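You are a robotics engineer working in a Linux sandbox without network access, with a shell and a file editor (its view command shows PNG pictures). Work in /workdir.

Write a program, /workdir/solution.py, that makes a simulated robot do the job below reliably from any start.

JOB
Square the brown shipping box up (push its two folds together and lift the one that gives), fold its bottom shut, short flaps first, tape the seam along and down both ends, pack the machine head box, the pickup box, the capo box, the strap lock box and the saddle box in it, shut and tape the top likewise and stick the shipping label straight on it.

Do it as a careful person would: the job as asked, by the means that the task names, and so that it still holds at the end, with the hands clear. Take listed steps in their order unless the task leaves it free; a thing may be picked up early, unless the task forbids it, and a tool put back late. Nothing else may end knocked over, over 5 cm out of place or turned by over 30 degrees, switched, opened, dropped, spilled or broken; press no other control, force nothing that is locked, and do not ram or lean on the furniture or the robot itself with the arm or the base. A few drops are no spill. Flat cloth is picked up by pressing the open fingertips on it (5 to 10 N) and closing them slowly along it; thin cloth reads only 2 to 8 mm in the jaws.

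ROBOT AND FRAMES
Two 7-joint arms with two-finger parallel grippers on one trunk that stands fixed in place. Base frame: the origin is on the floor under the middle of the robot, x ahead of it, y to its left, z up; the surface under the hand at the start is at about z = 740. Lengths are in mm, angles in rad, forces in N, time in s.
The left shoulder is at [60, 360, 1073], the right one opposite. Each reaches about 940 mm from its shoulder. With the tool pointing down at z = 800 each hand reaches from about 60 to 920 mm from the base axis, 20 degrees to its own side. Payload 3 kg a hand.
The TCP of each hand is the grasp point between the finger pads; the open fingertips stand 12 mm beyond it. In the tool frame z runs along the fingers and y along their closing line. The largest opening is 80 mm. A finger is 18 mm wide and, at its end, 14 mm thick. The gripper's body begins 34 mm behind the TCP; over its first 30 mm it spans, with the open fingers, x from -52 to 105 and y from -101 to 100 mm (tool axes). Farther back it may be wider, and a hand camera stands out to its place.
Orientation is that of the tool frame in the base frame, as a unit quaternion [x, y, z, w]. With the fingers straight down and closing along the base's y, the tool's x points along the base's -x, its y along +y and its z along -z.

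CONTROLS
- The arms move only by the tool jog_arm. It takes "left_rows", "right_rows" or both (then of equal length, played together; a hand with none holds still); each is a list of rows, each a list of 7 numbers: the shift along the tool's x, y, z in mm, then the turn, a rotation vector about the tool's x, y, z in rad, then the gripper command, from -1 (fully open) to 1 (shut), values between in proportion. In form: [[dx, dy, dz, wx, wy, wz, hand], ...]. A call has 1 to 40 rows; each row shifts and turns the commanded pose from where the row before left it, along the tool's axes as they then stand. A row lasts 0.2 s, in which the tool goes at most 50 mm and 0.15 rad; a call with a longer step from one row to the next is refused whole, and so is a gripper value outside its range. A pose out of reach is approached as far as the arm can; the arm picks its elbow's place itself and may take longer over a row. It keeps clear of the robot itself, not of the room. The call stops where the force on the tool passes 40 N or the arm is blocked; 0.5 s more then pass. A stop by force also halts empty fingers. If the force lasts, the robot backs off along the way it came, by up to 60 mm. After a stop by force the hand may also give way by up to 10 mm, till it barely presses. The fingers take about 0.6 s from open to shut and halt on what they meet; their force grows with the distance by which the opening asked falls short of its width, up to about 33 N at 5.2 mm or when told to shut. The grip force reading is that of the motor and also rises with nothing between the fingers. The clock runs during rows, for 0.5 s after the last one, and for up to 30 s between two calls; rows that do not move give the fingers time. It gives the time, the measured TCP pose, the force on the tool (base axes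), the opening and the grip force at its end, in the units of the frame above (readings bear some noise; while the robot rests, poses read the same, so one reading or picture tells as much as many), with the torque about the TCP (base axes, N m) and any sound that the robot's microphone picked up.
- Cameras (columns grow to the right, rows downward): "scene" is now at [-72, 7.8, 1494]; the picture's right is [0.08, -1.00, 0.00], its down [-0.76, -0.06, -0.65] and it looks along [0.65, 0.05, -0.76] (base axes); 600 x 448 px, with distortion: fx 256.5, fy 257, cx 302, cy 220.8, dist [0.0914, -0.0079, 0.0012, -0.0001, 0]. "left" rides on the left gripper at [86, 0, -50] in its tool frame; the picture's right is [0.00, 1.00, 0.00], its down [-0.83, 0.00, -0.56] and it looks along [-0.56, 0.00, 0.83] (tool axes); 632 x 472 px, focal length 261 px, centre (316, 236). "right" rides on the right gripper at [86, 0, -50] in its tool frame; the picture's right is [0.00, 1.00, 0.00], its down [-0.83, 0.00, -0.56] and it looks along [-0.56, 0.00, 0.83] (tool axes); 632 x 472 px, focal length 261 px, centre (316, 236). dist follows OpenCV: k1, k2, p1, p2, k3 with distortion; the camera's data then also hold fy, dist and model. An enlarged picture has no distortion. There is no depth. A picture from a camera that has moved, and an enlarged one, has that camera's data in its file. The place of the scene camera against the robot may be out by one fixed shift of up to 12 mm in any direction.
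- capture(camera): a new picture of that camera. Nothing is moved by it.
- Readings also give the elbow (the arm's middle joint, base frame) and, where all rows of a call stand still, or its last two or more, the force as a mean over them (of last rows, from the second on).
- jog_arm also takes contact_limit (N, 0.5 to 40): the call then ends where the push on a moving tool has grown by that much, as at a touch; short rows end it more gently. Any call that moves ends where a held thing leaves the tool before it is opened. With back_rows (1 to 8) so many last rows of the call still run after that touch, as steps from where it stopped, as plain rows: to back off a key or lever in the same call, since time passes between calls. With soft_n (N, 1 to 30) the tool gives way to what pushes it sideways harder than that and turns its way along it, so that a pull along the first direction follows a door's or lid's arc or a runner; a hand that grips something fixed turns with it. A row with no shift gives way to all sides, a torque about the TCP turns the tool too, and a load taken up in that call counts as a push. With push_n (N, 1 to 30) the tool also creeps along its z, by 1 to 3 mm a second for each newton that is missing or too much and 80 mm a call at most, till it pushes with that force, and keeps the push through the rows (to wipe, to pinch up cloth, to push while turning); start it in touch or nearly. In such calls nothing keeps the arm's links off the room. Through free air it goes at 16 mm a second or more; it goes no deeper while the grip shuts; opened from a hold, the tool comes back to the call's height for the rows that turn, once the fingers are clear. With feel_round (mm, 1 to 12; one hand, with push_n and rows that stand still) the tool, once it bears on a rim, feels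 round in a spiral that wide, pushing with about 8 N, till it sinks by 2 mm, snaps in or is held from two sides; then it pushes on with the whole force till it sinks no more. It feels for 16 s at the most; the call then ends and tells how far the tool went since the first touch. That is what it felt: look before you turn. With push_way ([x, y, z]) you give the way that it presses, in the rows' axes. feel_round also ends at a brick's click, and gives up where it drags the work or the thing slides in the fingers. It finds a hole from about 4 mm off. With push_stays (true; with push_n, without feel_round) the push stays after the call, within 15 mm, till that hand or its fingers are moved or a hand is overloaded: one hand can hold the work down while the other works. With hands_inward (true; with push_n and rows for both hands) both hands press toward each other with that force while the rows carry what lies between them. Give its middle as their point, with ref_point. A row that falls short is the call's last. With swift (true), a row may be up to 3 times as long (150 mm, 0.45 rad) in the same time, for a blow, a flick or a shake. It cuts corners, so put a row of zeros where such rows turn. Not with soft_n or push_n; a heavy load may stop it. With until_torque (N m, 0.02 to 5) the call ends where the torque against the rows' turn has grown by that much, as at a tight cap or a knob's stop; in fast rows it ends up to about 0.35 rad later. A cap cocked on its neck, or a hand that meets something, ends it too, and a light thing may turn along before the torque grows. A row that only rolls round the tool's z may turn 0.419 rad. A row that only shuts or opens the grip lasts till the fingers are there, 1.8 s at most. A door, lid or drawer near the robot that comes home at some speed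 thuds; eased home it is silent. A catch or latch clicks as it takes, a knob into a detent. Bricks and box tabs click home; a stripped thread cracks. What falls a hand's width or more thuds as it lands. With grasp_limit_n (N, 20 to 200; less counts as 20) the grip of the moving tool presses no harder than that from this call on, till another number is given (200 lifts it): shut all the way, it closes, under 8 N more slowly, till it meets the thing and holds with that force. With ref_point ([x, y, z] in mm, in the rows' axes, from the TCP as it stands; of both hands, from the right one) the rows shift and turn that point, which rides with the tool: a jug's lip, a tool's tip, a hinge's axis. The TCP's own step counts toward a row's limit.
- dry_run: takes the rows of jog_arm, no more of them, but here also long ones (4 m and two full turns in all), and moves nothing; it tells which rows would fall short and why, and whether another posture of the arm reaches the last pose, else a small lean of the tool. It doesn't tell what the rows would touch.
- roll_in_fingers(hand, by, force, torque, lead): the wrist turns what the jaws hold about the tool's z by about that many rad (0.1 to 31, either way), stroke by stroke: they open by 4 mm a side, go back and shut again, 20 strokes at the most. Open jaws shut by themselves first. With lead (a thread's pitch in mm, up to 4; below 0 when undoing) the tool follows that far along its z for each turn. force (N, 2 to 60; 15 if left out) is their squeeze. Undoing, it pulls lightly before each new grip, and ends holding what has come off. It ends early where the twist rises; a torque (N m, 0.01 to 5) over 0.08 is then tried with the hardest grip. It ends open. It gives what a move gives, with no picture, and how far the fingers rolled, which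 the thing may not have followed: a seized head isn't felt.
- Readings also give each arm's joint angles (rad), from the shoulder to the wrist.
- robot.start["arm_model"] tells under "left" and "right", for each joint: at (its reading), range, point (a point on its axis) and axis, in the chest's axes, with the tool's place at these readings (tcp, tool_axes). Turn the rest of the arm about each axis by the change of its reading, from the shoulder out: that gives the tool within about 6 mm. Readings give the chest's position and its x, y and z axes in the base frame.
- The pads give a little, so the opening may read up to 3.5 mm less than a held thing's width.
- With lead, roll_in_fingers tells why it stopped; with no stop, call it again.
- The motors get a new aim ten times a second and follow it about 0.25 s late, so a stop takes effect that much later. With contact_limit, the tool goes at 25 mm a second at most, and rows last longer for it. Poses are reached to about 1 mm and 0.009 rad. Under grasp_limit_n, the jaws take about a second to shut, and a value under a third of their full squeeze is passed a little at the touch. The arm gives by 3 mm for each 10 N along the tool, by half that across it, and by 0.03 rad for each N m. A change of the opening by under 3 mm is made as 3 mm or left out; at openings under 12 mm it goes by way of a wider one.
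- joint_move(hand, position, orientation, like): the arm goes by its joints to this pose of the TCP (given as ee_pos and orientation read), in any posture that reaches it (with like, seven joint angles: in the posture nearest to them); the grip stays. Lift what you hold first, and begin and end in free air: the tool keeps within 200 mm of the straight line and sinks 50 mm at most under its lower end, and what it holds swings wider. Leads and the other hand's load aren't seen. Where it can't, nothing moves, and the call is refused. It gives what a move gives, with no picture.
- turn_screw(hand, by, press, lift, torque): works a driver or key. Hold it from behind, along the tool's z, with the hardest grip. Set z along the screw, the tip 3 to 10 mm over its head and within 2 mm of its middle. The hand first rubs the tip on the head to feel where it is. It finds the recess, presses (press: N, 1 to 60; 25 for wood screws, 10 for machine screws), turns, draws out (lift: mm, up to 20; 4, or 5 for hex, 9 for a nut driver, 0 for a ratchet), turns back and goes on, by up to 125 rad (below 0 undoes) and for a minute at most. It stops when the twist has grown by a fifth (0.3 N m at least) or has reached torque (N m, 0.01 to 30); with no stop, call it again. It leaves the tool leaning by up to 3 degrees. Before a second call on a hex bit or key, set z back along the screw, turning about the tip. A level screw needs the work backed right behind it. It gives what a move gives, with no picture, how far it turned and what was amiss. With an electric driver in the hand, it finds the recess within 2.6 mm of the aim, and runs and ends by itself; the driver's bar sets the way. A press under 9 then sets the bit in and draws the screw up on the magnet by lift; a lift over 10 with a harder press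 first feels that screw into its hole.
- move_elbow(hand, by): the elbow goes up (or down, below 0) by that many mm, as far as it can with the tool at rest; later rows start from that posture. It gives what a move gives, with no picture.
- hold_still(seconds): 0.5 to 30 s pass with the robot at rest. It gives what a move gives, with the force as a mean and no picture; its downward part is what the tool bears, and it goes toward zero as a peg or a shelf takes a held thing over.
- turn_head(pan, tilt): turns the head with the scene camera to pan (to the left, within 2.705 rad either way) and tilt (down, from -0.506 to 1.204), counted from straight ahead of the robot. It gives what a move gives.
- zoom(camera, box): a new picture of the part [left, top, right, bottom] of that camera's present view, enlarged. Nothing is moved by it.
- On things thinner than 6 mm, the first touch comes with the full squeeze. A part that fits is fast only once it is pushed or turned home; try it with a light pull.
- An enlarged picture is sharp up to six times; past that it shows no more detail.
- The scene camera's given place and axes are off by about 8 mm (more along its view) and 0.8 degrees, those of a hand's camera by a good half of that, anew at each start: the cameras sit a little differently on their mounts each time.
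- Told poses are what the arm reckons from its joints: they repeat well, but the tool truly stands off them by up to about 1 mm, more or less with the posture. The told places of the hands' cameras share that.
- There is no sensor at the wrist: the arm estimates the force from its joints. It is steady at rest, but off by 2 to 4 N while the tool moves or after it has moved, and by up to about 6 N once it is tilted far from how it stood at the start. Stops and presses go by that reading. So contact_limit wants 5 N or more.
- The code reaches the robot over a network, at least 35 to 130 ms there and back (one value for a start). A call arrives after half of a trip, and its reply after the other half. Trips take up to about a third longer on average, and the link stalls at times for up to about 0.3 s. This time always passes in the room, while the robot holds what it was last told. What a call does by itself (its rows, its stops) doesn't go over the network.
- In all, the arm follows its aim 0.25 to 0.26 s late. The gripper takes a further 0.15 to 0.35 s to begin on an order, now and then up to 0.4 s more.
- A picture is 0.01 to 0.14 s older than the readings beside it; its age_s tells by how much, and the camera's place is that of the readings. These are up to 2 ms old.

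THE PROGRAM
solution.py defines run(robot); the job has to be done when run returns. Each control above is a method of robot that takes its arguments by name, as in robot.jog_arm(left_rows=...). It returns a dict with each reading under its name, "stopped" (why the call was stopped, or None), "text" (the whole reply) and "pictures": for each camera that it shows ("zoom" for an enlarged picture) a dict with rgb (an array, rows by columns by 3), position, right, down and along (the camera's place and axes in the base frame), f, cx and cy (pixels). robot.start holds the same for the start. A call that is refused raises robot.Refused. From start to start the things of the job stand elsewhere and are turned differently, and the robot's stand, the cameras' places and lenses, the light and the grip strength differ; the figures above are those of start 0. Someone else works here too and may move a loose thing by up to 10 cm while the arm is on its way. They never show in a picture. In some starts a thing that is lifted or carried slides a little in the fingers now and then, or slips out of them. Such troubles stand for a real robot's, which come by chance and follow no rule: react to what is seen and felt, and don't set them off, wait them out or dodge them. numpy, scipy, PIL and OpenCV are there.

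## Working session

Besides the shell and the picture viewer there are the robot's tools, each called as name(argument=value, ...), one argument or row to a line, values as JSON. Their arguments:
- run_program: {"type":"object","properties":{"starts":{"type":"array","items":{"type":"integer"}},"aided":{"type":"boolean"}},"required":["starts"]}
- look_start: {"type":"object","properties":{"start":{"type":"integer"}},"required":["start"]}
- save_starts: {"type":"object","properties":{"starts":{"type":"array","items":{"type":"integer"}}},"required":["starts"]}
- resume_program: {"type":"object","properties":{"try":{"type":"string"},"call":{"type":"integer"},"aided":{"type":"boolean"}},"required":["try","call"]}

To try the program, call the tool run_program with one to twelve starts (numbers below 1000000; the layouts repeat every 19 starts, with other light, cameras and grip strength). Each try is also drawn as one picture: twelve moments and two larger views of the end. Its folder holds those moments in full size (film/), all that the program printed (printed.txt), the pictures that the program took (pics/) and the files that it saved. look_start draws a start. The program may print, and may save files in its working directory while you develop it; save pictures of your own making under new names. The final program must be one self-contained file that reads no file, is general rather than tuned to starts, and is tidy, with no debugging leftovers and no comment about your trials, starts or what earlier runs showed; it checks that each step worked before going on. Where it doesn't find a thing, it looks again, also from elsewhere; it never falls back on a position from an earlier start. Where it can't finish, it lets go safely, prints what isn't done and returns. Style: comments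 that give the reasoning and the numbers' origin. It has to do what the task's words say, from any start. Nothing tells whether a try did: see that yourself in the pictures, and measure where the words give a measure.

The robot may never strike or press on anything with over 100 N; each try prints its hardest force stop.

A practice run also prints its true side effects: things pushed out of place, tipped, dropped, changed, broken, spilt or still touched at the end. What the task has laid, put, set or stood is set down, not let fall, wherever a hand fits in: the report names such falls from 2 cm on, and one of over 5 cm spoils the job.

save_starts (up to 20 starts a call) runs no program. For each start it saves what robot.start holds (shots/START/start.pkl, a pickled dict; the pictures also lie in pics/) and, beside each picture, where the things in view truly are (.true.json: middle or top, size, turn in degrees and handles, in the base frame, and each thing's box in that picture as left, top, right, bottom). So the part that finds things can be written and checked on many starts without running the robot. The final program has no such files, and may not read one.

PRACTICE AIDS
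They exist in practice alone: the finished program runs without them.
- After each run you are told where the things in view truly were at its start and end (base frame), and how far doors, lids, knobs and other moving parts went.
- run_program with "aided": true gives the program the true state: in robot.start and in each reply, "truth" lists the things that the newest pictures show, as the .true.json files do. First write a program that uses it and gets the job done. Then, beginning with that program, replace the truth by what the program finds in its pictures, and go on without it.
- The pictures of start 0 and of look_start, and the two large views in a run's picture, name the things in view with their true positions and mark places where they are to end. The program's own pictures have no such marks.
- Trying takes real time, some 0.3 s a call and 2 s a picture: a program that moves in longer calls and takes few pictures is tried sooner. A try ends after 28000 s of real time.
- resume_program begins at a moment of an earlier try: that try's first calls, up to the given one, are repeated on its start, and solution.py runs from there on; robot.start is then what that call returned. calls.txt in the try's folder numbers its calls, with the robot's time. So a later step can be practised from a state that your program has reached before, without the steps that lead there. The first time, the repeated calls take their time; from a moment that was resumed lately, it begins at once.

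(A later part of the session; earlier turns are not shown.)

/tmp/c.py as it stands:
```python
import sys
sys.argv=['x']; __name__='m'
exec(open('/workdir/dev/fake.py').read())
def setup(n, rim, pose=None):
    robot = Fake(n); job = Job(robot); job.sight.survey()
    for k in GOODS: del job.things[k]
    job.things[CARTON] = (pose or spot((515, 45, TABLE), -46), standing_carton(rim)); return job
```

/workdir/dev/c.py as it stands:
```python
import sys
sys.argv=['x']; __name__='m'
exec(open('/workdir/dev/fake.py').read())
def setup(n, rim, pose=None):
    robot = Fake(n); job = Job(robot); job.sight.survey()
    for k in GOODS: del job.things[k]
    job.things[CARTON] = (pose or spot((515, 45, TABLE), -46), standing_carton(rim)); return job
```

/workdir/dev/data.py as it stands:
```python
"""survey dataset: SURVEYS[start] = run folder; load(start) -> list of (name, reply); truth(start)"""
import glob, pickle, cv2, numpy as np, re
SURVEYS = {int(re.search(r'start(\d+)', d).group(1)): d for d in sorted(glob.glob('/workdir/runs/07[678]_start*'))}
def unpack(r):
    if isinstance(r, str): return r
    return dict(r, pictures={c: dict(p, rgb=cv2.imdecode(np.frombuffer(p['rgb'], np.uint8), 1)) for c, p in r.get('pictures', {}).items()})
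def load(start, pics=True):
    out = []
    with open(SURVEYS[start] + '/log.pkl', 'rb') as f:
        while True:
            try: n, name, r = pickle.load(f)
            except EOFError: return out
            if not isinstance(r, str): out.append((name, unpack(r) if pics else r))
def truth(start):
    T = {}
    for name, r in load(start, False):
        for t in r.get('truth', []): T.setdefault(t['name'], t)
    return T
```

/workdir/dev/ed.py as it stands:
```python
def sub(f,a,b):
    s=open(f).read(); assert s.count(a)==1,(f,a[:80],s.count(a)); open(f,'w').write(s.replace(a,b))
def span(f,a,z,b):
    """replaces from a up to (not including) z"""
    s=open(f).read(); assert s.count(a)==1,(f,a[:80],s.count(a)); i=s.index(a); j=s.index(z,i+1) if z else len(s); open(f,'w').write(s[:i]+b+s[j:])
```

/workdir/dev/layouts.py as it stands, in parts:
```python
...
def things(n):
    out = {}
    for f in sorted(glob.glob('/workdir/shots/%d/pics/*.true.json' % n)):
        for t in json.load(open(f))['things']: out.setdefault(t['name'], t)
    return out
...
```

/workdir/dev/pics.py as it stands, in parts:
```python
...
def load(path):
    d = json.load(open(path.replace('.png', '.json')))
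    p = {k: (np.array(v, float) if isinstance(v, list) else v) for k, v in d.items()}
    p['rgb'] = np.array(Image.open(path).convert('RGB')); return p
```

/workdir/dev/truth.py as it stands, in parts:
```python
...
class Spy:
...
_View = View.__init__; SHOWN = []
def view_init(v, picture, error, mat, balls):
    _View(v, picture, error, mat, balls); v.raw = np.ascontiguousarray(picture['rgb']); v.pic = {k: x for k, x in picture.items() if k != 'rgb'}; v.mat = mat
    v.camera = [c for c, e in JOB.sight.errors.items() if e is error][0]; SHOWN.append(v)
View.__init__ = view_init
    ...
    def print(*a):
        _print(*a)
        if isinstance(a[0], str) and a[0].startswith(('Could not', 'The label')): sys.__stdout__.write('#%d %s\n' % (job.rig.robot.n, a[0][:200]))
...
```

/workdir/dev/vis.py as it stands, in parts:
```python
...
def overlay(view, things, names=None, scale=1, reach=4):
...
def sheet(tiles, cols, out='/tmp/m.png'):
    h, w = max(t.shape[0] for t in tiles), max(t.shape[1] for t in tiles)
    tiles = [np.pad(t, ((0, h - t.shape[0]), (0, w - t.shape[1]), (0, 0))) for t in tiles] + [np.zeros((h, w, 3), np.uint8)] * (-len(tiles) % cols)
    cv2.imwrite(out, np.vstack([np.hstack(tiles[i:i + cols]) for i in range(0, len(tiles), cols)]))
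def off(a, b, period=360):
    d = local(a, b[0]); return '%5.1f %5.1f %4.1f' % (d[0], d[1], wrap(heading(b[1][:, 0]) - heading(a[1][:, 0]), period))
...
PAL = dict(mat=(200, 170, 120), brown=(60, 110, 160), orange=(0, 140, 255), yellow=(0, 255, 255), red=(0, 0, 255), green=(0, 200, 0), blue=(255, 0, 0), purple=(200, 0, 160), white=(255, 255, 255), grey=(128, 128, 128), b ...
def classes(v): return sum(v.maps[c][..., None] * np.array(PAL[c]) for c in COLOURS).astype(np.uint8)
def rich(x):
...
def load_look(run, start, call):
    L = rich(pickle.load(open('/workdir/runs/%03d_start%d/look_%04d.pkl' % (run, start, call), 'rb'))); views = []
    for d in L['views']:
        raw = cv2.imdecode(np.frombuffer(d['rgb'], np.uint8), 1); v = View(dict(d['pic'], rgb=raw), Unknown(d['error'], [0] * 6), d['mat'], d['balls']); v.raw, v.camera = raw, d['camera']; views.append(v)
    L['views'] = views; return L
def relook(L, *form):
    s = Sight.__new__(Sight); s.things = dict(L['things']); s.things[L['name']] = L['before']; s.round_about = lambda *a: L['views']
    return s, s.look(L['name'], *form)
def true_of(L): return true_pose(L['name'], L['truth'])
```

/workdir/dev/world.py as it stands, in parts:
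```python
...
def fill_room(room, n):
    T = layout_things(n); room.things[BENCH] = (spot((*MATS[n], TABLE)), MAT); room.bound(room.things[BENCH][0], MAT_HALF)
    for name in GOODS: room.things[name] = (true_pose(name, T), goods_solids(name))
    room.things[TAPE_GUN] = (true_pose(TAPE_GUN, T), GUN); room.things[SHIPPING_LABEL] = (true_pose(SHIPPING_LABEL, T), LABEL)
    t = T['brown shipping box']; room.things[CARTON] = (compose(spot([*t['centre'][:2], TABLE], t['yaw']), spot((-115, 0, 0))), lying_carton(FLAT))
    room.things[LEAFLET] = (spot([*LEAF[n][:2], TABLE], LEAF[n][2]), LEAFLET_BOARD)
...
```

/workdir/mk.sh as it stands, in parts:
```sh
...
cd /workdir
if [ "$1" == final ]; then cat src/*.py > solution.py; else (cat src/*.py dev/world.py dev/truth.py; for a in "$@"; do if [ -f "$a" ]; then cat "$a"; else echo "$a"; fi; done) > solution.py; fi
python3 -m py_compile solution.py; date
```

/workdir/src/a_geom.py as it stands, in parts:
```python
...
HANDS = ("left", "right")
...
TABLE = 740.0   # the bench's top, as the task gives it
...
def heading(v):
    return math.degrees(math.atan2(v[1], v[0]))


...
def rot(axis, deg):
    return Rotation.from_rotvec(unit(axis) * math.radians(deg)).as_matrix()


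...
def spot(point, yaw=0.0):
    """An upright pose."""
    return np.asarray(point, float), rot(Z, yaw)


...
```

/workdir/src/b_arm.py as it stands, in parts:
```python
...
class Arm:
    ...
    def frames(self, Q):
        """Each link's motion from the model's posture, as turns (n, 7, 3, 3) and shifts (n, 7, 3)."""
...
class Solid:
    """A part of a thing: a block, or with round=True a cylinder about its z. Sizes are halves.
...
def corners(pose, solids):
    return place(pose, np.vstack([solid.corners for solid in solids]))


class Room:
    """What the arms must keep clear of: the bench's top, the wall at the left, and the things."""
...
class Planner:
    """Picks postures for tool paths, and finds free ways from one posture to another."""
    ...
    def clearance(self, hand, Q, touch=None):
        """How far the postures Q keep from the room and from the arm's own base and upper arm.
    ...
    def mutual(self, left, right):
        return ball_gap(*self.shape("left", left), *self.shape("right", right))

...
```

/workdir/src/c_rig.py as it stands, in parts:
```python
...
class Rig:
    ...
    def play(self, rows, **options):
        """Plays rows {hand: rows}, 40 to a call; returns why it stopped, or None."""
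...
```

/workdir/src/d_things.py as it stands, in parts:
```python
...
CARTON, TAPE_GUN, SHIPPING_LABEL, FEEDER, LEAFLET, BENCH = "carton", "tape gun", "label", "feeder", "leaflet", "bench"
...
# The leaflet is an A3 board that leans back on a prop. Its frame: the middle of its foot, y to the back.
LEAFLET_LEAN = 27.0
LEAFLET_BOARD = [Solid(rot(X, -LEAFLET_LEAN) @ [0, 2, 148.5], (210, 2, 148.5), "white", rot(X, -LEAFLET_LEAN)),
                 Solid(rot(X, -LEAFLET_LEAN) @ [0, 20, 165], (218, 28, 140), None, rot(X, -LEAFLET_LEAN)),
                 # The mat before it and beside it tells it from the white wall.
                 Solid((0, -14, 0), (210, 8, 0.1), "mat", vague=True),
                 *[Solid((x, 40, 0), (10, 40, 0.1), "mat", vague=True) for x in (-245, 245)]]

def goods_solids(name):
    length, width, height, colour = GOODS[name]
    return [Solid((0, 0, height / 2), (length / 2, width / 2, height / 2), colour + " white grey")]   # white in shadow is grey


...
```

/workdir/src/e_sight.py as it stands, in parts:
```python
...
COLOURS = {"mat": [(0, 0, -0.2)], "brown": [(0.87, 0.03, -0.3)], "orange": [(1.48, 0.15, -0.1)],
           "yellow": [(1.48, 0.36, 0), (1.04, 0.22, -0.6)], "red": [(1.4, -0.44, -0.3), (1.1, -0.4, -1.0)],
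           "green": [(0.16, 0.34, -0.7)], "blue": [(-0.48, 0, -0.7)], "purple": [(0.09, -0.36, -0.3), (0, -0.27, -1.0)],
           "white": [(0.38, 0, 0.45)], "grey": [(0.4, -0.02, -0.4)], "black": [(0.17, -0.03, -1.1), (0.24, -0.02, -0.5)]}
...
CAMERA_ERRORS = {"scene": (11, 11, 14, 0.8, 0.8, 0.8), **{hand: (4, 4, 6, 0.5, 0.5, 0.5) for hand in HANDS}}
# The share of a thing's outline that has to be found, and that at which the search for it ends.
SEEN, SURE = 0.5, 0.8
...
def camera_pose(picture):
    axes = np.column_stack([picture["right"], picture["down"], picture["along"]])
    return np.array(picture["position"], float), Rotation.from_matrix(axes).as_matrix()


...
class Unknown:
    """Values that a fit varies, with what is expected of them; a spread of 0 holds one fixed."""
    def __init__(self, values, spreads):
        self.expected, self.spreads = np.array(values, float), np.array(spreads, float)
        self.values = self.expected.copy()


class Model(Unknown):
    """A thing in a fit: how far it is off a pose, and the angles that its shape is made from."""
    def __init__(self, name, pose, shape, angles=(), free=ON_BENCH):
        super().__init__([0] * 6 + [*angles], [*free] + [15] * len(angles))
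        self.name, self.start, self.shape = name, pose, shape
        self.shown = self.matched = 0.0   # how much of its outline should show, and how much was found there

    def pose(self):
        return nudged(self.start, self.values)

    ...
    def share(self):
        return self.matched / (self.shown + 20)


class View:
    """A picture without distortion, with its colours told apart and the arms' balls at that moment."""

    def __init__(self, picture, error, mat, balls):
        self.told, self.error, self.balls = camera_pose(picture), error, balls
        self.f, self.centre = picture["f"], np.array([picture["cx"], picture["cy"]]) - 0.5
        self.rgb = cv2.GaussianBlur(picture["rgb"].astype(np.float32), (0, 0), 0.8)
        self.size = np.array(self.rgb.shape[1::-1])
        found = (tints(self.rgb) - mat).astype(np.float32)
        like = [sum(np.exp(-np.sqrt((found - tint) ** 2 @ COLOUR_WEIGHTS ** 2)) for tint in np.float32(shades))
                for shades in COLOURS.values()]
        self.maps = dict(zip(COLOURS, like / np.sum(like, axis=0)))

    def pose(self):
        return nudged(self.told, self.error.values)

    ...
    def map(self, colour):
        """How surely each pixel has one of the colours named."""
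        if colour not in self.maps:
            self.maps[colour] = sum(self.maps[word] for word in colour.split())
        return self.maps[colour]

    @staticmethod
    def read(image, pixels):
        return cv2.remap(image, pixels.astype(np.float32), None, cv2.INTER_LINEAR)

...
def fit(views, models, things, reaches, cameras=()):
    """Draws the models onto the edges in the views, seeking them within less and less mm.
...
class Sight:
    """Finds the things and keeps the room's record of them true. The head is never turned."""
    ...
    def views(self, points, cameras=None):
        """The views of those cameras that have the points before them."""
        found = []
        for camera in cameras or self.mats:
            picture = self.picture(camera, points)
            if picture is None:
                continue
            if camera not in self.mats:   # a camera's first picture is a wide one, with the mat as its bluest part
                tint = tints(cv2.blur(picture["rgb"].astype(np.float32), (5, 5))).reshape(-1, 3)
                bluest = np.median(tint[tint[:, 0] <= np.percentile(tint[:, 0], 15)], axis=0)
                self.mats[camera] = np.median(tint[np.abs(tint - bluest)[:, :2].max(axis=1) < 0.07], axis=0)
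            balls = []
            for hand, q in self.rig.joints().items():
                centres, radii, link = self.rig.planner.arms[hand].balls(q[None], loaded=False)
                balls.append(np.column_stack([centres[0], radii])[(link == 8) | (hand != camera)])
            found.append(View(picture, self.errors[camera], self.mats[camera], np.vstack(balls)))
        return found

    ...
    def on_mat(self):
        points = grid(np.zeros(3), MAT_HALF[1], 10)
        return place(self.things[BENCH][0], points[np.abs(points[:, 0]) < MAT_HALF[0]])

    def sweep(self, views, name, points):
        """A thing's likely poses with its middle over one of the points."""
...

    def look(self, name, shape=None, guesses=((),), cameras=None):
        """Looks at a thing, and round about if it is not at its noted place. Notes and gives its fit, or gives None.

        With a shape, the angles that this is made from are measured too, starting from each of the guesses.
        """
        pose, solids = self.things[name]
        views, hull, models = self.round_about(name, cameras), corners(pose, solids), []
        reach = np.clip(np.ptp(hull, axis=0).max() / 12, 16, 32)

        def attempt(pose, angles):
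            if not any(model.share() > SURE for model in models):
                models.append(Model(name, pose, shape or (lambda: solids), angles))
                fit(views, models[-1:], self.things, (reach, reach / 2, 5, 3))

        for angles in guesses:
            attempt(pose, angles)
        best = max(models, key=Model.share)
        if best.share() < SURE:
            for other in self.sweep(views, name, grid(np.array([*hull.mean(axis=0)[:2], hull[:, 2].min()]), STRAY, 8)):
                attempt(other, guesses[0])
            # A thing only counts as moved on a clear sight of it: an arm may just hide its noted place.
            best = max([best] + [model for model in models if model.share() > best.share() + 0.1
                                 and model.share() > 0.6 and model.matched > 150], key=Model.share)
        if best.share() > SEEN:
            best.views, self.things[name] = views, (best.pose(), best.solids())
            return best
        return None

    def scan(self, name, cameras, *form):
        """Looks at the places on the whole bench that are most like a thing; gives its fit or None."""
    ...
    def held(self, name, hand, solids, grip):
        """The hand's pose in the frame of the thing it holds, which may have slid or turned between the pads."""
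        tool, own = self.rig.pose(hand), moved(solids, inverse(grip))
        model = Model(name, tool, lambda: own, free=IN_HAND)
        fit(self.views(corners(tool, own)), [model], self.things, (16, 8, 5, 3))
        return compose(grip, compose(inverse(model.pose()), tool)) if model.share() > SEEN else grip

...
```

View /tmp/m.png

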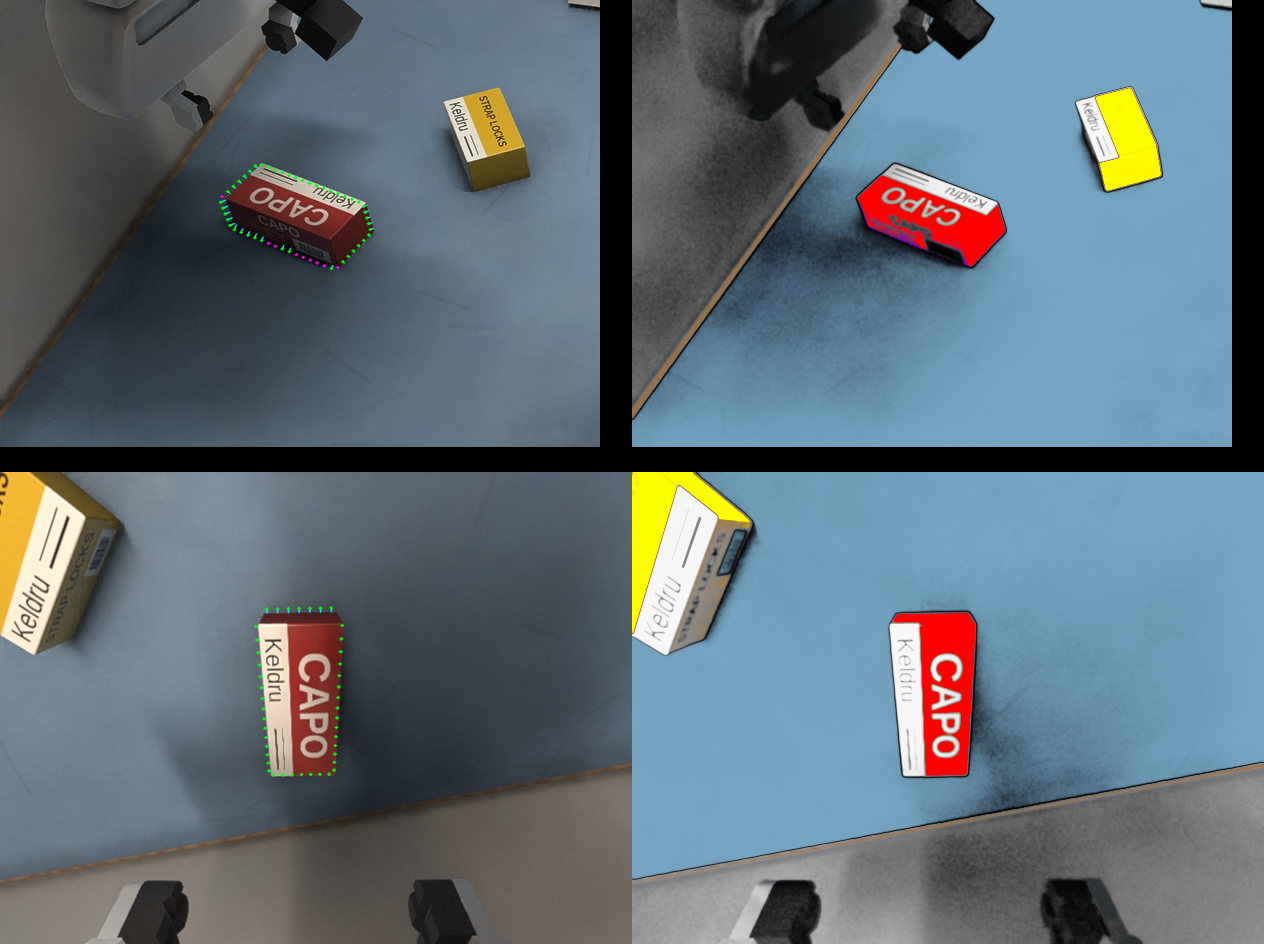

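```bash
cd /workdir; PYTHONPATH=dev python3 - <<'E'
from ed import *
S='src/e_sight.py'
sub(S, '''# The share of a thing's outline''', '''# By how much, in mm, a camera's picture may still be off once its error is known.
CAMERA_PLAY = {"scene": 2.5, **dict.fromkeys(HANDS, 0.8)}
# The share of a thing's outline''')
sub(S, '''    def __init__(self, picture, error, mat, balls):
        self.told, self.error, self.balls = camera_pose(picture), error, balls
''', '''    def __init__(self, camera, picture, error, mat, balls):
        self.camera, self.told, self.error, self.balls = camera, camera_pose(picture), error, balls
''')
sub(S, '''        self.maps = dict(zip(COLOURS, like / np.sum(like, axis=0)))''', '''        self.maps = dict(zip(COLOURS, np.uint8(like / np.sum(like, axis=0) * 255 + 0.5)))''')
sub(S, '''        if colour not in self.maps:
            self.maps[colour] = sum(self.maps[word] for word in colour.split())
        return self.maps[colour]
''', '''        return sum(self.maps[word].astype(np.float32) for word in colour.split()) / 255
''')
sub(S, '''View(picture, self.errors[camera]''', '''View(camera, picture, self.errors[camera]''')
sub(S, '''                models.append(Model(name, pose, shape or (lambda: solids), angles))
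                fit(views, models[-1:], self.things, (reach, reach / 2, 5, 3))
''', '''                models.append(Model(name, pose, shape or (lambda: solids), angles))
                self.fit(views, models[-1], (reach, reach / 2, 5, 3))
''')
sub(S, '''    def look(self, name, shape=None''', '''    def fit(self, views, model, reaches):
        """Fits one model, with each view given its camera's play."""
        for view in views:
            view.error = Unknown(view.error.values, [CAMERA_PLAY[view.camera]] * 3 + [0] * 3)
        fit(views, [model], self.things, reaches, [view.error for view in views])
        for view in views:
            view.error = self.errors[view.camera]

    def look(self, name, shape=None''')
sub(S, '''        fit(self.views(corners(tool, own)), [model], self.things, (16, 8, 5, 3))''', '''        self.fit(self.views(corners(tool, own)), model, (16, 8, 5, 3))''')
sub('dev/truth.py', '''def view_init(v, picture, error, mat, balls):
    _View(v, picture, error, mat, balls);''', '''def view_init(v, camera, picture, error, mat, balls):
    _View(v, camera, picture, error, mat, balls);''')
sub('dev/truth.py', '''    v.camera = [c for c, e in JOB.sight.errors.items() if e is error][0]; SHOWN.append(v)''', '''    SHOWN.append(v)''')
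sub('dev/vis.py', "v = View(dict(d['pic'], rgb=raw)", "v = View(d['camera'], dict(d['pic'], rgb=raw)")
sub('dev/vis.py', "s.round_about = lambda *a: L['views']", "s.round_about = lambda *a: L['views']; s.errors = {v.camera: v.error for v in L['views']}")
sub('dev/vis.py', "v.maps[c][..., None]", "v.map(c)[..., None]")
E
grep -n "View(" dev/*.py | cut -c1-120
grep -E "look" runs/084_start63/trace.txt | cut -c1-150 | head -12
cat > /tmp/v.py <<'E'
exec(open('/workdir/dev/vis.py').read())
L = load_look(84, 59, 381); s, m = relook(L); print(m and (m.share(), off(m.pose(), true_of(L), 180)))
E
python3 /tmp/v.py
```

```text
dev/truth.py:77:    _View(v, camera, picture, error, mat, balls); v.raw = np.ascontiguousarray(picture['rgb']); v.pic = 
dev/vis.py:27:    views = [View(p, errors[c], mats[c], balls_of(r, c)) for c, p, r in out]
dev/vis.py:88:        raw = cv2.imdecode(np.frombuffer(d['rgb'], np.uint8), 1); v = View(d['camera'], dict(d['pic'], rgb
   look #6 carton s share 0.98 of 986 moved [ 0.2 -7.6] 1.1  ERR [ 6.4 17.1] -1.1 BOX [535.0, 171.0, 742.0] y-90.0 t0 2s
   look #8 leaflet UNSEEN ['scene']
   look #9 leaflet UNSEEN ['scene']
   look #10 leaflet UNSEEN ['scene']
   look #14 leaflet UNSEEN ['left']
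   look #15 leaflet UNSEEN ['left']
   look #16 leaflet UNSEEN ['left']
   look #22 leaflet UNSEEN ['right']
   look #23 leaflet UNSEEN ['right']
   look #24 leaflet UNSEEN ['right']
   look #29 carton s share 0.98 of 985 moved [ 3.2 -6.5] 0.9  ERR [ 9.  13.8] -0.9 BOX [535.0, 171.0, 742.0] y-90.0 t0 3s
   look #31 leaflet UNSEEN ['scene']
(np.float64(0.8881578947368421), '  1.5   0.5  0.1')
```

```bash
cd /workdir; sed -i 's/views = \[View(p, errors/views = [View(c, p, errors/' dev/vis.py; cat > /tmp/v.py <<'E'
exec(open('/workdir/dev/vis.py').read())
tiles = []
for call in (8, 9):
    L = load_look(84, 63, call); th = dict(L['things']); print(L['before'][0][0], heading(L['before'][0][1][:,0]), true_of(L))
    th[LEAFLET] = (spot((872,130,TABLE),-90), LEAFLET_BOARD) if call == 9 else L['before']
    for v in L['views']: tiles += [overlay(v, th, [L['name']]), classes(v)]
sheet(tiles, 2)
E
python3 /tmp/v.py
```

```text
[769.4  59.2 741.8] -67.99999999999999 None
[821.4 -59.9 741.8] -67.99999999999999 None
```

View /tmp/m.png

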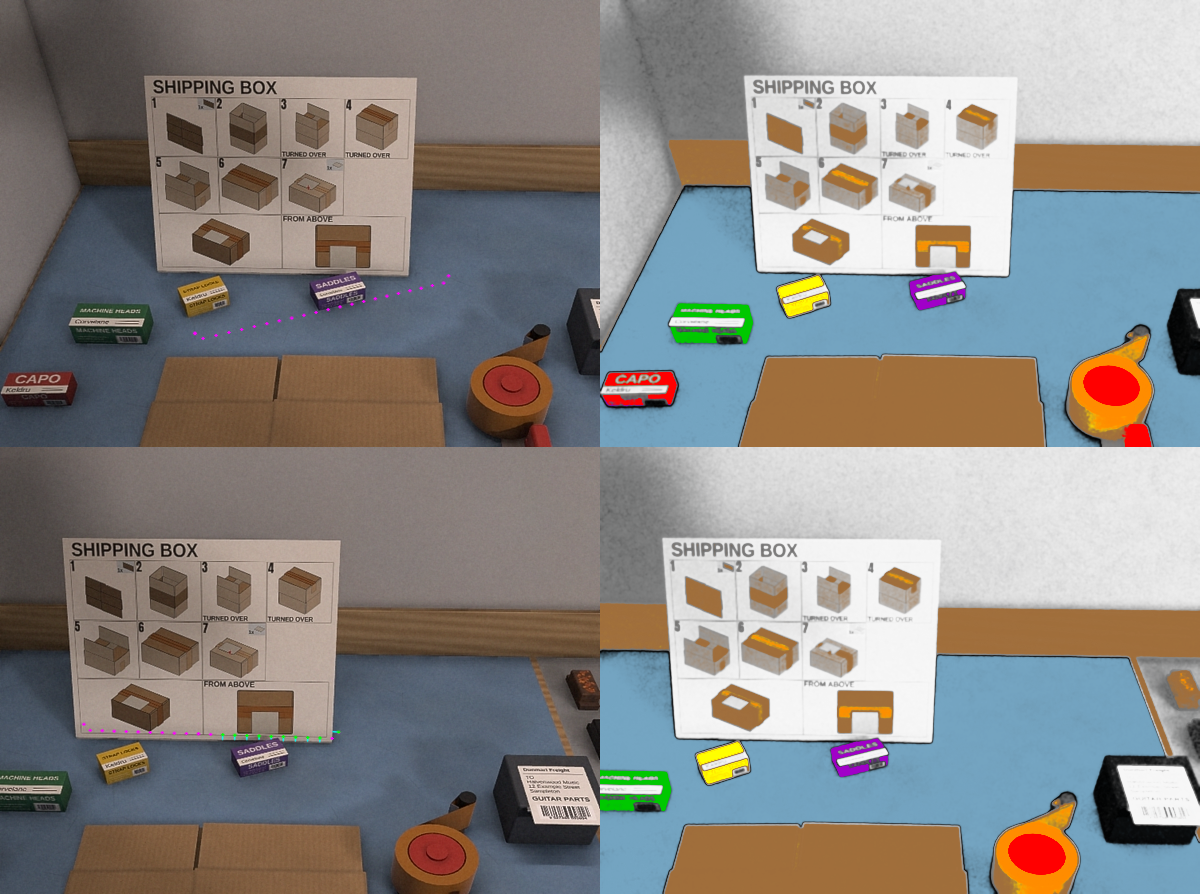

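```bash
cd /workdir; PYTHONPATH=dev python3 - <<'E'
from ed import *
span('src/d_things.py', '''LEAFLET_LEAN = 27.0''', '''

def goods_solids''', '''# It is white before a white wall: only its lowest part stands out, against the mat before it and beside it.
LEANING = rot(X, -27)
LEAFLET_BOARD = [Solid(LEANING @ [0, 2, 35], (210, 2, 35), "white", LEANING),
                 Solid(LEANING @ [0, 2, 183.5], (210, 2, 113.5), "white", LEANING, vague=True),
                 Solid(LEANING @ [0, 22, 190], (218, 28, 115), None, LEANING),
                 Solid((0, -14, 0), (210, 8, 0.1), "mat", vague=True),
                 *[Solid((x, 40, 0), (10, 40, 0.1), "mat", vague=True) for x in (-235, 235)]]
''')
E
cat > /tmp/v.py <<'E'
exec(open('/workdir/dev/vis.py').read())
import glob
def log_of(d, upto):
    out = {}
    with open(d + '/log.pkl', 'rb') as f:
        while True:
            try: n, name, r = pickle.load(f)
            except Exception: return out
            out[n] = r
            if n >= upto: return out
for d in sorted(glob.glob('/workdir/runs/08[14]_start*')):
    run, start = int(d.split('/')[-1][:3]), int(d.split('start')[-1])
    calls = sorted(int(f[-8:-4]) for f in glob.glob(d + '/look_00[01]*.pkl'))
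    call = next(c for c in calls if pickle.load(open(d + '/look_%04d.pkl' % c, 'rb'))['name'] == LEAFLET)
    L = load_look(run, start, call); p = log_of(d, call)[call - 1]['pictures']['zoom']; p = dict(p, rgb=cv2.imdecode(np.frombuffer(p['rgb'], np.uint8), 1))
    raw = pickle.load(open(d + '/look_%04d.pkl' % call, 'rb'))['views'][0]
    wide = View('scene', p, L['views'][0].error, raw['mat'], raw['balls'])
    s = Sight.__new__(Sight); s.things = dict(L['things']); s.things[LEAFLET] = (spot(-TABLE * Z, -90), LEAFLET_BOARD); s.errors = {'scene': wide.error}
    s.over_bench = lambda c: [wide]; s.round_about = lambda *a: [wide]
    first = s.sweep([wide], LEAFLET, s.on_mat())[0]; m = s.scan(LEAFLET, ['scene'])
    r = Room(); fill_room(r, start % 19); t = r.things[LEAFLET][0]
    print(start, start % 19, 'sweep', off(first, t), '| fit', m and ('%.2f' % m.share(), off(m.pose(), t)))
E
python3 /tmp/v.py
```

```text
44 6 sweep   0.1  -1.3  0.0 | fit ('0.94', ' -6.9  -5.1  0.4')
46 8 sweep  14.4  -2.9  0.0 | fit ('0.97', '  7.1  -6.9 -0.7')
48 10 sweep -12.2  24.4  0.0 | fit ('0.97', ' -9.7  11.1  0.0')
52 14 sweep  19.7  16.2  0.0 | fit ('0.91', ' 20.0   3.5 -0.9')
57 0 sweep  11.0   0.7  1.3 | fit ('0.97', '  4.9  -4.9  0.3')
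58 1 sweep -12.9  44.3 -9.7 | fit ('0.87', '-12.6  11.3  0.5')
59 2 sweep  19.9   4.2 -6.3 | fit ('0.97', ' 22.6  -6.0 -0.7')
60 3 sweep -16.0  15.9  0.0 | fit ('0.97', '-13.3   3.2  0.5')
61 4 sweep   7.6   6.5  0.0 | fit ('0.93', '  0.4   2.5 -0.3')
62 5 sweep  14.8   4.7  1.0 | fit ('0.97', '  9.2  -7.8 -0.7')
63 6 sweep  17.6  30.3  0.0 | fit ('0.93', ' 10.6  18.8 -1.5')
64 7 sweep  13.0   7.6  0.0 | fit ('0.93', '  5.9   3.8 -0.4')
65 8 sweep -25.4  15.1  0.0 | fit ('0.97', '-24.8   4.1  0.9')
66 9 sweep -21.7   7.1 -2.3 | fit ('0.97', '-18.0  -7.6  0.2')
67 10 sweep  14.9  21.2  0.0 | fit ('0.97', ' 15.1   8.2 -0.8')
68 11 sweep  14.4  16.8 -7.0 | fit ('0.97', ' 12.7   5.7 -1.2')
```

```bash
cd /workdir; awk '/^== step 3/,/#13[0-9]/' runs/084_start62/trace.txt | cut -c1-200 | head -24; echo; awk '/^== step 15/,/Could not/' runs/084_start60/trace.txt | cut -c1-200 | head -30
```

```text
== step 3 at call 73, clock 156, real 1022: stand it bottom up
   plan (0, 20, 0, 1) 1.4
   REFUSED joint_move it found no way there; nothing moved
   REFUSED joint_move it found no way there; nothing moved
   REFUSED joint_move it found no way there; nothing moved
   REFUSED joint_move it found no way there; nothing moved
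   REFUSED joint_move it found no way there; nothing moved
   REFUSED joint_move it found no way there; nothing moved
   REFUSED joint_move it found no way there; nothing moved
   REFUSED joint_move it found no way there; nothing moved
   REFUSED joint_move it found no way there; nothing moved
   REFUSED joint_move it found no way there; nothing moved
   REFUSED joint_move it found no way there; nothing moved
   REFUSED joint_move it found no way there; nothing moved
   REFUSED joint_move it found no way there; nothing moved
   REFUSED joint_move it found no way there; nothing moved
   REFUSED joint_move it found no way there; nothing moved
Could not stand it bottom up: no free way for the right arm.
   posture off by 0.32
   plan (0, 20, 0, 1) 1.4
   posture off by 0.28
   REFUSED joint_move it found no way there; nothing moved
   REFUSED joint_move it found no way there; nothing moved
   REFUSED joint_move it found no way there; nothing moved

== step 15 at call 488, clock 940, real 2407: tape its top
   plan () 1.5
   962 #498 key = self.ready({key: within(befo r F[ 0.6  1.1 -0.4] d[0.3 0.4 0.4] w50.4
   look #501 tape gun slr share 0.84 of 2241 moved [-1.1 -3.3] -0.8  ERR [-0.9  0.2] 0.9  3s
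   964 #502 move(chain([over, near]))          r F[-0.2  2.2 -0.2] d[-0.2 -0.1 -0.1] w50.4
   967 #503 move(down, contact_limit=12)       r F[-1.6 -0.6  5.4] d[-0.7  0.1  1.3] w50.4
   968 #504 if not take({"right": HANDLE_WIDTH r F[0.6 1.  3.6] d[-0.2  0.1  1. ] w22.1
   970 #505 move(lift, step=20)                r F[-2.2  0.7 -4.4] d[-0.  -0.1  0.7] w22.1
   plan (0, 40) 0.6
   posture off by 0.75
   look #511 carton sl share 0.53 of 1243 moved [1.6 1.9] -0.5  ERR [-0.7 -2.3] 0.6 BOX [449.0, -12.0, 792.0] y134.0 t90 bbf:90 btf:39.7 fbf:90 ftf:40 ltf:86.7 lw:89.7 rtf:86.7 4s
   held #514 tape gun shift [1.2 0.  4.9] turn [-0.  -2.1 -0. ] ERR [-1.4 -0.4  0.3]
   989 #515 move(chain([over, down]), step=12, l F[-0.1  0.8 16.6] d[0.8 0.9 5.4] w78.8 | r F[-1.  -0.5 -4.9] d[ 0.1 -0.1  0.2] w22.1
   990 #516 go(1, 10)                          l F[ 0.   1.1 15.8] d[0.7 0.8 5.4] w78.8 | r F[-0.7  0.3 -4.4] d[0.5 0.5 0.4] w22.1
   992 #517 feel(-X, 4.5, 6 + WALL_GIVE)       l F[-0.3  0.9 15.7] d[0.8 0.8 5.4] w78.8 | r F[-1.  -0.4 -4.9] d[ 0.1 -0.3  0.4] w22.1
   993 #518 feel(-X, 4.5, 6 + WALL_GIVE)       l F[-0.3  1.  15.9] d[0.8 0.8 5.4] w78.8 | r F[-1.  -1.5 -5.5] d[ 0.5 -0.4 -0.2] w22.1
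   994 #519 feel(-X, 4.5, 6 + WALL_GIVE)       l F[-0.3  0.9 15.7] d[0.8 0.8 5.4] w78.8 | r F[-0.7 -1.  -6.2] d[ 0.3 -0.5  0.1] w22.1
   995 #520 feel(-X, 4.5, 6 + WALL_GIVE)       l F[-0.3  1.1 15.8] d[0.8 0.8 5.4] w78.8 | r F[-0.7 -0.9 -5.5] d[ 0.1 -0.3  0.3] w22.1
   996 #521 feel(-X, 4.5, 6 + WALL_GIVE)       l F[-0.5  1.  15.6] d[0.7 0.8 5.4] w78.8 | r F[ 0.  -1.6 -4.6] d[ 0.6 -0.9 -0.3] w22.1
   997 #522 feel(-X, 4.5, 6 + WALL_GIVE)       l F[-0.1  1.  15.8] d[0.7 0.8 5.4] w78.8 | r F[ 1.1 -3.3 -4.5] d[ 1.  -1.   0.7] w22.1
   NOTE #523 jog_arm ['heard: rip']
   998 #523 feel(-X, 4.5, 6 + WALL_GIVE)       l F[-0.2  0.8 15.9] d[0.7 0.8 5.4] w78.8 | r F[ 1.3 -3.7 -4.2] d[ 1.5 -1.6  0.4] w22.1
  1000 #524 feel(-X, 4.5, 6 + WALL_GIVE)       l F[-0.5  1.1 15.9] d[0.7 0.8 5.4] w78.8 | r F[ 2.1 -3.6 -4.4] d[ 2.1 -2.3  0.2] w22.1
  1000 #524 laid = {"near end": go(2, 5)}      l F[-0.5  1.1 15.9] d[0.7 0.8 5.4] w78.8 | r F[ 2.1 -3.6 -4.4] d[ 2.1 -2.3  0.2] w22.1
Could not tape its top: the right arm would meet a joint's limit.
```

```bash
cd /workdir; grep -n joint_move runs/084_start60/calls.txt | sed -n '/^50[6-9]/p' | cut -c1-420; cat runs/084_start*/trace.txt | grep -c "REFUSED"; for s in 57 59 60 62 67; do echo $s $(grep -c joint_move runs/084_start$s/calls.txt) refused $(grep -c REFUSED runs/084_start$s/trace.txt) off: $(grep "posture off" runs/084_start$s/trace.txt | awk '{print $4}' | sort -rn | tr '\n' ' '); done
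```

```text
506:506 975.4 s joint_move
507:507 977.7 s joint_move
508:508 979.9 s joint_move
509:509 982.0 s joint_move
51
57 141 refused 0 off: 0.18 0.15 0.10
59 178 refused 3 off: 0.18 0.16 0.14 0.14 0.13 0.13 0.13 0.12 0.11
60 158 refused 0 off: 0.75 0.15
62 47 refused 45 off: 0.42 0.32 0.28 0.28 0.19 0.12
67 166 refused 3 off: 0.18 0.15 0.10
```

```bash
cd /workdir; cat > dev/replay.py <<'E'
"""offline replay of a run's own solution.py against its log: python3 dev/replay.py run start upto [patch.py]; saves the calls' arguments in /tmp/rep_startS/args.pkl"""
import sys, os, runpy, shutil, pickle, glob
os.environ['OMP_NUM_THREADS'] = os.environ['OPENBLAS_NUM_THREADS'] = '1'
run, start, upto = map(int, sys.argv[1:4]); src = '/workdir/runs/%03d_start%d' % (run, start)
d = '/tmp/rep_start%d' % start; shutil.rmtree(d, ignore_errors=True); os.makedirs(d); shutil.copy(src + '/solution.py', d); os.chdir(d)
G = runpy.run_path('solution.py')['run'].__globals__; G['SAVE'] = False
log = G['read_log']((run, start)); ARGS = []
class Done(BaseException): pass
class Robot:
    class Refused(Exception): pass
    start = pickle.load(open(src + '/step_00.pkl', 'rb'))['start']; n = 0; last = start
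    def __getattr__(s, name):
        def call(**kw):
            s.n += 1
            if s.n > upto or s.n not in log: raise Done
            was, r = log.pop(s.n); assert was == name, (s.n, was, name); r = G['unpack'](r)
            ARGS.append((s.n, name, kw, {k: v for k, v in s.last.items() if 'joint' in k}, r if isinstance(r, str) else {k: v for k, v in r.items() if k not in ('pictures', 'truth')}))
            if isinstance(r, str): raise s.Refused(r)
            if 'left_joint angles' in r: s.last = r
            return r
        return call
if len(sys.argv) > 4: exec(open(sys.argv[4]).read(), G)
try: G['run'](Robot())
except Done: pass
finally: pickle.dump(ARGS, open('args.pkl', 'wb'))
E
(time python3 dev/replay.py 84 62 105) 2>&1 | tail -5 | cut -c1-200 & (time python3 dev/replay.py 84 60 512) 2>&1 | tail -5| cut -c1-200; wait
cat > /tmp/j.py <<'E'
import pickle, numpy as np, sys
np.set_printoptions(precision=2, suppress=True, linewidth=200)
for s, lo, hi in ((62, 74, 84), (60, 506, 509)):
    for n, name, kw, was, r in pickle.load(open('/tmp/rep_start%d/args.pkl' % s, 'rb')):
        if name == 'joint_move' and lo <= n <= hi:
            h = kw['hand']; print(n, h[0], np.array(was[h + '_joint angles']), '->', np.array(kw['like']), np.array(kw['position']).round(), 'REF' if isinstance(r, str) else np.array(r[h + '_joint angles']) - kw['like'])
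E
python3 /tmp/j.py
```

```text
survey benc 753 44 -0.0 (0.96) cart [ 0.6 -0.5] 0.0 (1.00) leaf 875 130 -90.0 (0.98) tape [-1.4 -2.2] -0.1 (0.91) labe [ 0.  -2.3] 0.1 (0.89) mach [-0.5  0. ] 0.1 (0.88) pick [-0.4 -0.4] 0.0 (0.73) ca

real	0m40.626s
user	0m39.827s
sys	0m0.521s
#102 Could not stand it bottom up: no free way for the right arm.

real	0m52.297s
user	0m51.372s
sys	0m0.409s
82 l [-0.23  0.31  0.37  2.25 -0.01  0.63 -1.8 ] -> [-0.06 -0.4   0.18  2.45 -0.    1.09 -0.85] [ 478.  315. 1081.] [ 0.01  0.   -0.01 -0.   -0.01  0.    0.01]
83 l [-0.05 -0.39  0.17  2.45 -0.01  1.09 -0.84] -> [ 0.1  -1.1   0.    2.65  0.    1.55  0.1 ] [ 294.  337. 1177.] [-0.  0.  0. -0.  0.  0. -0.]
84 r [ 0.05  0.05  0.54  2.45 -0.17  0.8  -0.49] -> [-0.28 -0.73  0.67  2.48 -0.03  1.45 -0.54] [ 373. -260. 1123.] [ 0.01  0.   -0.01  0.   -0.01 -0.    0.01]
```

```bash
cd /workdir; sed -i 's/((62, 74, 84), (60, 506, 509))/((62, 85, 94), (60, 506, 509))/' /tmp/j.py; python3 /tmp/j.py; tail -3 /tmp/rep_start60/trace.txt | cut -c1-200;  grep '^== ' /tmp/rep_start60/trace.txt | tail -1
```

```text
85 r [-0.27 -0.73  0.67  2.48 -0.03  1.44 -0.53] -> [-0.51 -0.99  1.35  2.25 -0.08  1.14 -0.06] [ 399.  -31. 1122.] [-0.01 -0.    0.   -0.    0.01  0.01 -0.  ]
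86 r [-0.52 -0.99  1.35  2.25 -0.07  1.14 -0.06] -> [-0.75 -1.24  2.03  2.03 -0.13  0.83  0.42] [342. 130. 846.] REF
87 r [-0.52 -0.99  1.35  2.25 -0.07  1.14 -0.06] -> [-0.63 -1.12  1.69  2.14 -0.1   0.98  0.18] [ 381.   75. 1015.] REF
88 r [-0.52 -0.99  1.35  2.25 -0.07  1.14 -0.06] -> [-0.58 -1.05  1.52  2.19 -0.09  1.06  0.06] [ 393.   26. 1078.] [-0.   -0.01  0.   -0.    0.01  0.   -0.01]
89 r [-0.58 -1.07  1.52  2.19 -0.08  1.07  0.05] -> [-0.63 -1.12  1.69  2.14 -0.1   0.98  0.18] [ 381.   75. 1015.] REF
90 r [-0.58 -1.07  1.52  2.19 -0.08  1.07  0.05] -> [-0.55 -1.2   1.52  2.24 -0.14  0.96  0.11] [ 395.   36. 1090.] REF
91 r [-0.58 -1.07  1.52  2.19 -0.08  1.07  0.05] -> [-0.57 -1.13  1.52  2.21 -0.11  1.01  0.08] [ 394.   31. 1084.] REF
92 r [-0.58 -1.07  1.52  2.19 -0.08  1.07  0.05] -> [-0.57 -1.1   1.52  2.2  -0.1   1.04  0.07] [ 394.   29. 1081.] REF
93 r [-0.58 -1.07  1.52  2.19 -0.08  1.07  0.05] -> [-0.58 -1.14  1.64  2.18 -0.11  0.98 -0.06] [ 375.   66. 1033.] REF
94 r [-0.58 -1.07  1.52  2.19 -0.08  1.07  0.05] -> [-0.58 -1.1   1.58  2.18 -0.1   1.03 -0.  ] [ 384.   48. 1057.] REF
   posture off by 1.43
   posture off by 0.17
   146 #74 key = self.ready({key: within(befo r F[-3.3  0.9  0.3] d[ 0.6 14.3 29.6] w9.0
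== step 3 at call 61, clock 124, real 37: stand it bottom up
```

```bash
cd /workdir; cat > /tmp/j2.py <<'E'
exec(open('/workdir/dev/c.py').read())
np.set_printoptions(precision=2, suppress=True, linewidth=200)
A = pickle.load(open('/tmp/rep_start62/args.pkl', 'rb')); st = pickle.load(open('/workdir/runs/084_start62/step_00.pkl', 'rb'))['start']
P = Planner(st, Room()); arm = P.arms['right']
print(arm.low, arm.high); print({k: v for k, v in st['arm_model'].items() if k not in HANDS}, st['pictures']['scene']['position'])
def pts(q):
    t, s = arm.frames(np.array([q])); return [ (t[0, j] @ arm.points[j] + s[0, j]).round() for j in (2, 3, 4, 6)]
for n, name, kw, was, r in A:
    if name == 'joint_move' and 85 <= n <= 102:
        q = np.array(kw['like']); print(n, 'REF' if isinstance(r, str) else 'ok ', q, *pts(q)[1:], 'mutual %.0f own %.0f' % (P.mutual(np.array([was['left_joint angles']]), q[None])[0], P.clearance('right', q[None])[0]))
E
python3 /tmp/j2.py
```

```text
[-2.86 -1.73 -2.86  0.1  -2.86 -0.58 -3.65] [2.86 1.73 2.86 3.04 2.86 3.12 2.08]
{} [ -72.     6.8 1493.9]
85 ok  [-0.51 -0.99  1.35  2.25 -0.08  1.14 -0.06] [-121. -165. 1263.] [ 213.   38. 1228.] [ 340.   31. 1174.] mutual 70 own 239
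86 REF [-0.75 -1.24  2.03  2.03 -0.13  0.83  0.42] [-117.  -94. 1140.] [142. 132. 951.] [256. 169. 880.] mutual 36 own 25
87 REF [-0.63 -1.12  1.69  2.14 -0.1   0.98  0.18] [-124. -123. 1203.] [ 177.  110. 1103.] [ 304.  128. 1051.] mutual 60 own 196
88 ok  [-0.58 -1.05  1.52  2.19 -0.09  1.06  0.06] [-123. -142. 1233.] [ 195.   80. 1170.] [ 324.   85. 1120.] mutual 48 own 264
89 REF [-0.63 -1.12  1.69  2.14 -0.1   0.98  0.18] [-124. -123. 1203.] [ 177.  110. 1103.] [ 304.  128. 1051.] mutual 60 own 196
90 REF [-0.55 -1.2   1.52  2.24 -0.14  0.96  0.11] [-146. -136. 1192.] [ 181.   77. 1147.] [ 315.   91. 1116.] mutual 74 own 263
91 REF [-0.57 -1.13  1.52  2.21 -0.11  1.01  0.08] [-135. -138. 1211.] [ 187.   79. 1158.] [ 320.   88. 1118.] mutual 60 own 263
92 REF [-0.57 -1.1   1.52  2.2  -0.1   1.04  0.07] [-130. -139. 1220.] [ 191.   80. 1164.] [ 322.   87. 1119.] mutual 54 own 264
93 REF [-0.58 -1.14  1.64  2.18 -0.11  0.98 -0.06] [-137. -132. 1199.] [ 168.  101. 1112.] [ 297.  119. 1066.] mutual 59 own 213
94 REF [-0.58 -1.1   1.58  2.18 -0.1   1.03 -0.  ] [-131. -136. 1214.] [ 181.   92. 1142.] [ 310.  104. 1094.] mutual 67 own 239
95 REF [-0.58 -1.09  1.55  2.19 -0.09  1.05  0.03] [-127. -138. 1222.] [ 188.   87. 1156.] [ 317.   95. 1107.] mutual 56 own 252
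96 ok  [-0.74 -1.15  1.61  2.   -0.21  0.94 -0.17] [ -99. -104. 1199.] [ 212.  130. 1151.] [ 344.  155. 1119.] mutual 32 own 249
97 REF [-0.75 -1.24  2.03  2.03 -0.13  0.83  0.42] [-117.  -94. 1140.] [142. 132. 951.] [256. 169. 880.] mutual 36 own 25
98 REF [-0.74 -1.19  1.82  2.02 -0.18  0.89  0.13] [-107.  -97. 1171.] [ 180.  142. 1050.] [304. 176. 998.] mutual 36 own 145
99 REF [-0.74 -1.17  1.72  2.01 -0.21  0.92 -0.02] [-103. -100. 1186.] [ 197.  139. 1100.] [ 325.  169. 1058.] mutual 54 own 206
100 REF [-0.55 -0.94  1.94  2.28 -0.68  0.99  0.09] [-131. -151. 1236.] [ 105.   82. 1026.] [223. 108. 957.] mutual 58 own 123
101 REF [-0.65 -1.04  1.77  2.14 -0.46  0.97 -0.03] [-116. -126. 1218.] [ 166.  112. 1084.] [ 292.  136. 1031.] mutual 38 own 188
102 REF [-0.69 -1.09  1.69  2.07 -0.35  0.96 -0.1 ] [-107. -115. 1210.] [ 192.  122. 1117.] [ 321.  147. 1073.] mutual 59 own 226
```

```bash
cd /workdir; cat > dev/logs.py <<'E'
import pickle, glob, numpy as np
np.set_printoptions(precision=2, suppress=True, linewidth=200)
def readings(d, lo=0, hi=9999):
    with open(d + '/log.pkl', 'rb') as f:
        while True:
            try: n, name, r, *kw = pickle.load(f)
            except Exception: return
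            if n > hi: return
            if n >= lo: yield n, name, r, (kw or [None])[0]
E
cat > /tmp/j3.py <<'E'
exec(open('/workdir/dev/logs.py').read())
for lo, hi in ((505, 509), (553, 558), (601, 606)):
  for n, name, r, _ in readings('/workdir/runs/084_start60', lo, hi):
    if 'left_joint angles' in r: print(n, name[:5], np.array(r['left_joint angles']), np.array(r['right_joint angles']))
E
python3 /tmp/j3.py; grep -n "posture off\|plan (" runs/084_start60/trace.txt | tail -8
```

```text
505 jog_a [ 0.08 -1.1   0.01  2.65  0.01  1.55  0.09] [-1.41  1.05  1.58  2.63 -1.78  1.   -1.73]
506 joint [ 0.08 -1.1   0.01  2.65  0.01  1.55  0.09] [-1.17  1.24  1.74  2.05 -0.41  0.05 -0.79]
507 joint [ 0.08 -1.1   0.01  2.65  0.01  1.55  0.09] [-0.97  1.46  1.23  1.97 -1.32  0.04  0.24]
508 joint [-0.34 -1.11  0.71  2.63  0.86  1.29 -0.57] [-0.98  1.46  1.23  1.97 -1.31  0.04  0.24]
509 joint [-0.87 -1.13  1.46  2.59  1.78  1.06 -1.32] [-0.98  1.46  1.23  1.97 -1.31  0.04  0.24]
553 joint [ 0.09 -1.1   0.    2.65  0.01  1.55  0.1 ] [ 0.53 -0.27  0.05  2.36 -1.71  0.82 -0.91]
554 joint [ 0.09 -1.1   0.    2.65  0.01  1.55  0.1 ] [-0.01  0.13  0.79  2.22 -1.66  0.69 -0.52]
555 joint [ 0.09 -1.1   0.    2.65  0.01  1.55  0.1 ] [-0.65  0.5   1.6   2.08 -1.6   0.55 -0.11]
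556 joint [ 0.09 -1.1   0.    2.65  0.01  1.55  0.1 ] [-1.05  1.3   1.24  2.06 -1.24 -0.01  0.21]
557 joint [ 0.09 -1.1   0.    2.65  0.01  1.55  0.1 ] [-0.97  1.45  1.22  1.96 -1.34  0.03  0.28]
558 joint [-0.34 -1.1   0.7   2.62  0.86  1.29 -0.58] [-0.97  1.45  1.22  1.96 -1.34  0.03  0.28]
601 joint [ 0.09 -1.1   0.    2.65  0.    1.55  0.09] [-0.14 -0.04  0.11  1.98 -1.54  0.36 -0.52]
602 joint [ 0.09 -1.1   0.    2.65  0.    1.55  0.09] [-1.16  0.45  1.    1.65 -1.35 -0.01  0.04]
603 joint [ 0.09 -1.1   0.    2.65  0.    1.55  0.09] [-1.01  1.32  1.27  1.82 -1.32  0.05  0.37]
604 joint [ 0.09 -1.1   0.    2.65  0.    1.55  0.09] [-0.97  1.47  1.24  1.97 -1.28  0.05  0.21]
605 joint [-0.33 -1.11  0.7   2.63  0.86  1.29 -0.57] [-0.97  1.47  1.24  1.97 -1.28  0.05  0.21]
606 joint [-0.86 -1.13  1.45  2.61  1.78  1.06 -1.31] [-0.97  1.47  1.24  1.97 -1.28  0.05  0.21]
252:   plan (-1,) 0.5
275:   plan () 1.5
282:   plan (0, 40) 0.6
283:   posture off by 0.75
311:   plan () 1.5
317:   plan (0, 40) 0.6
342:   plan () 1.5
348:   plan (0, 40) 0.6
```

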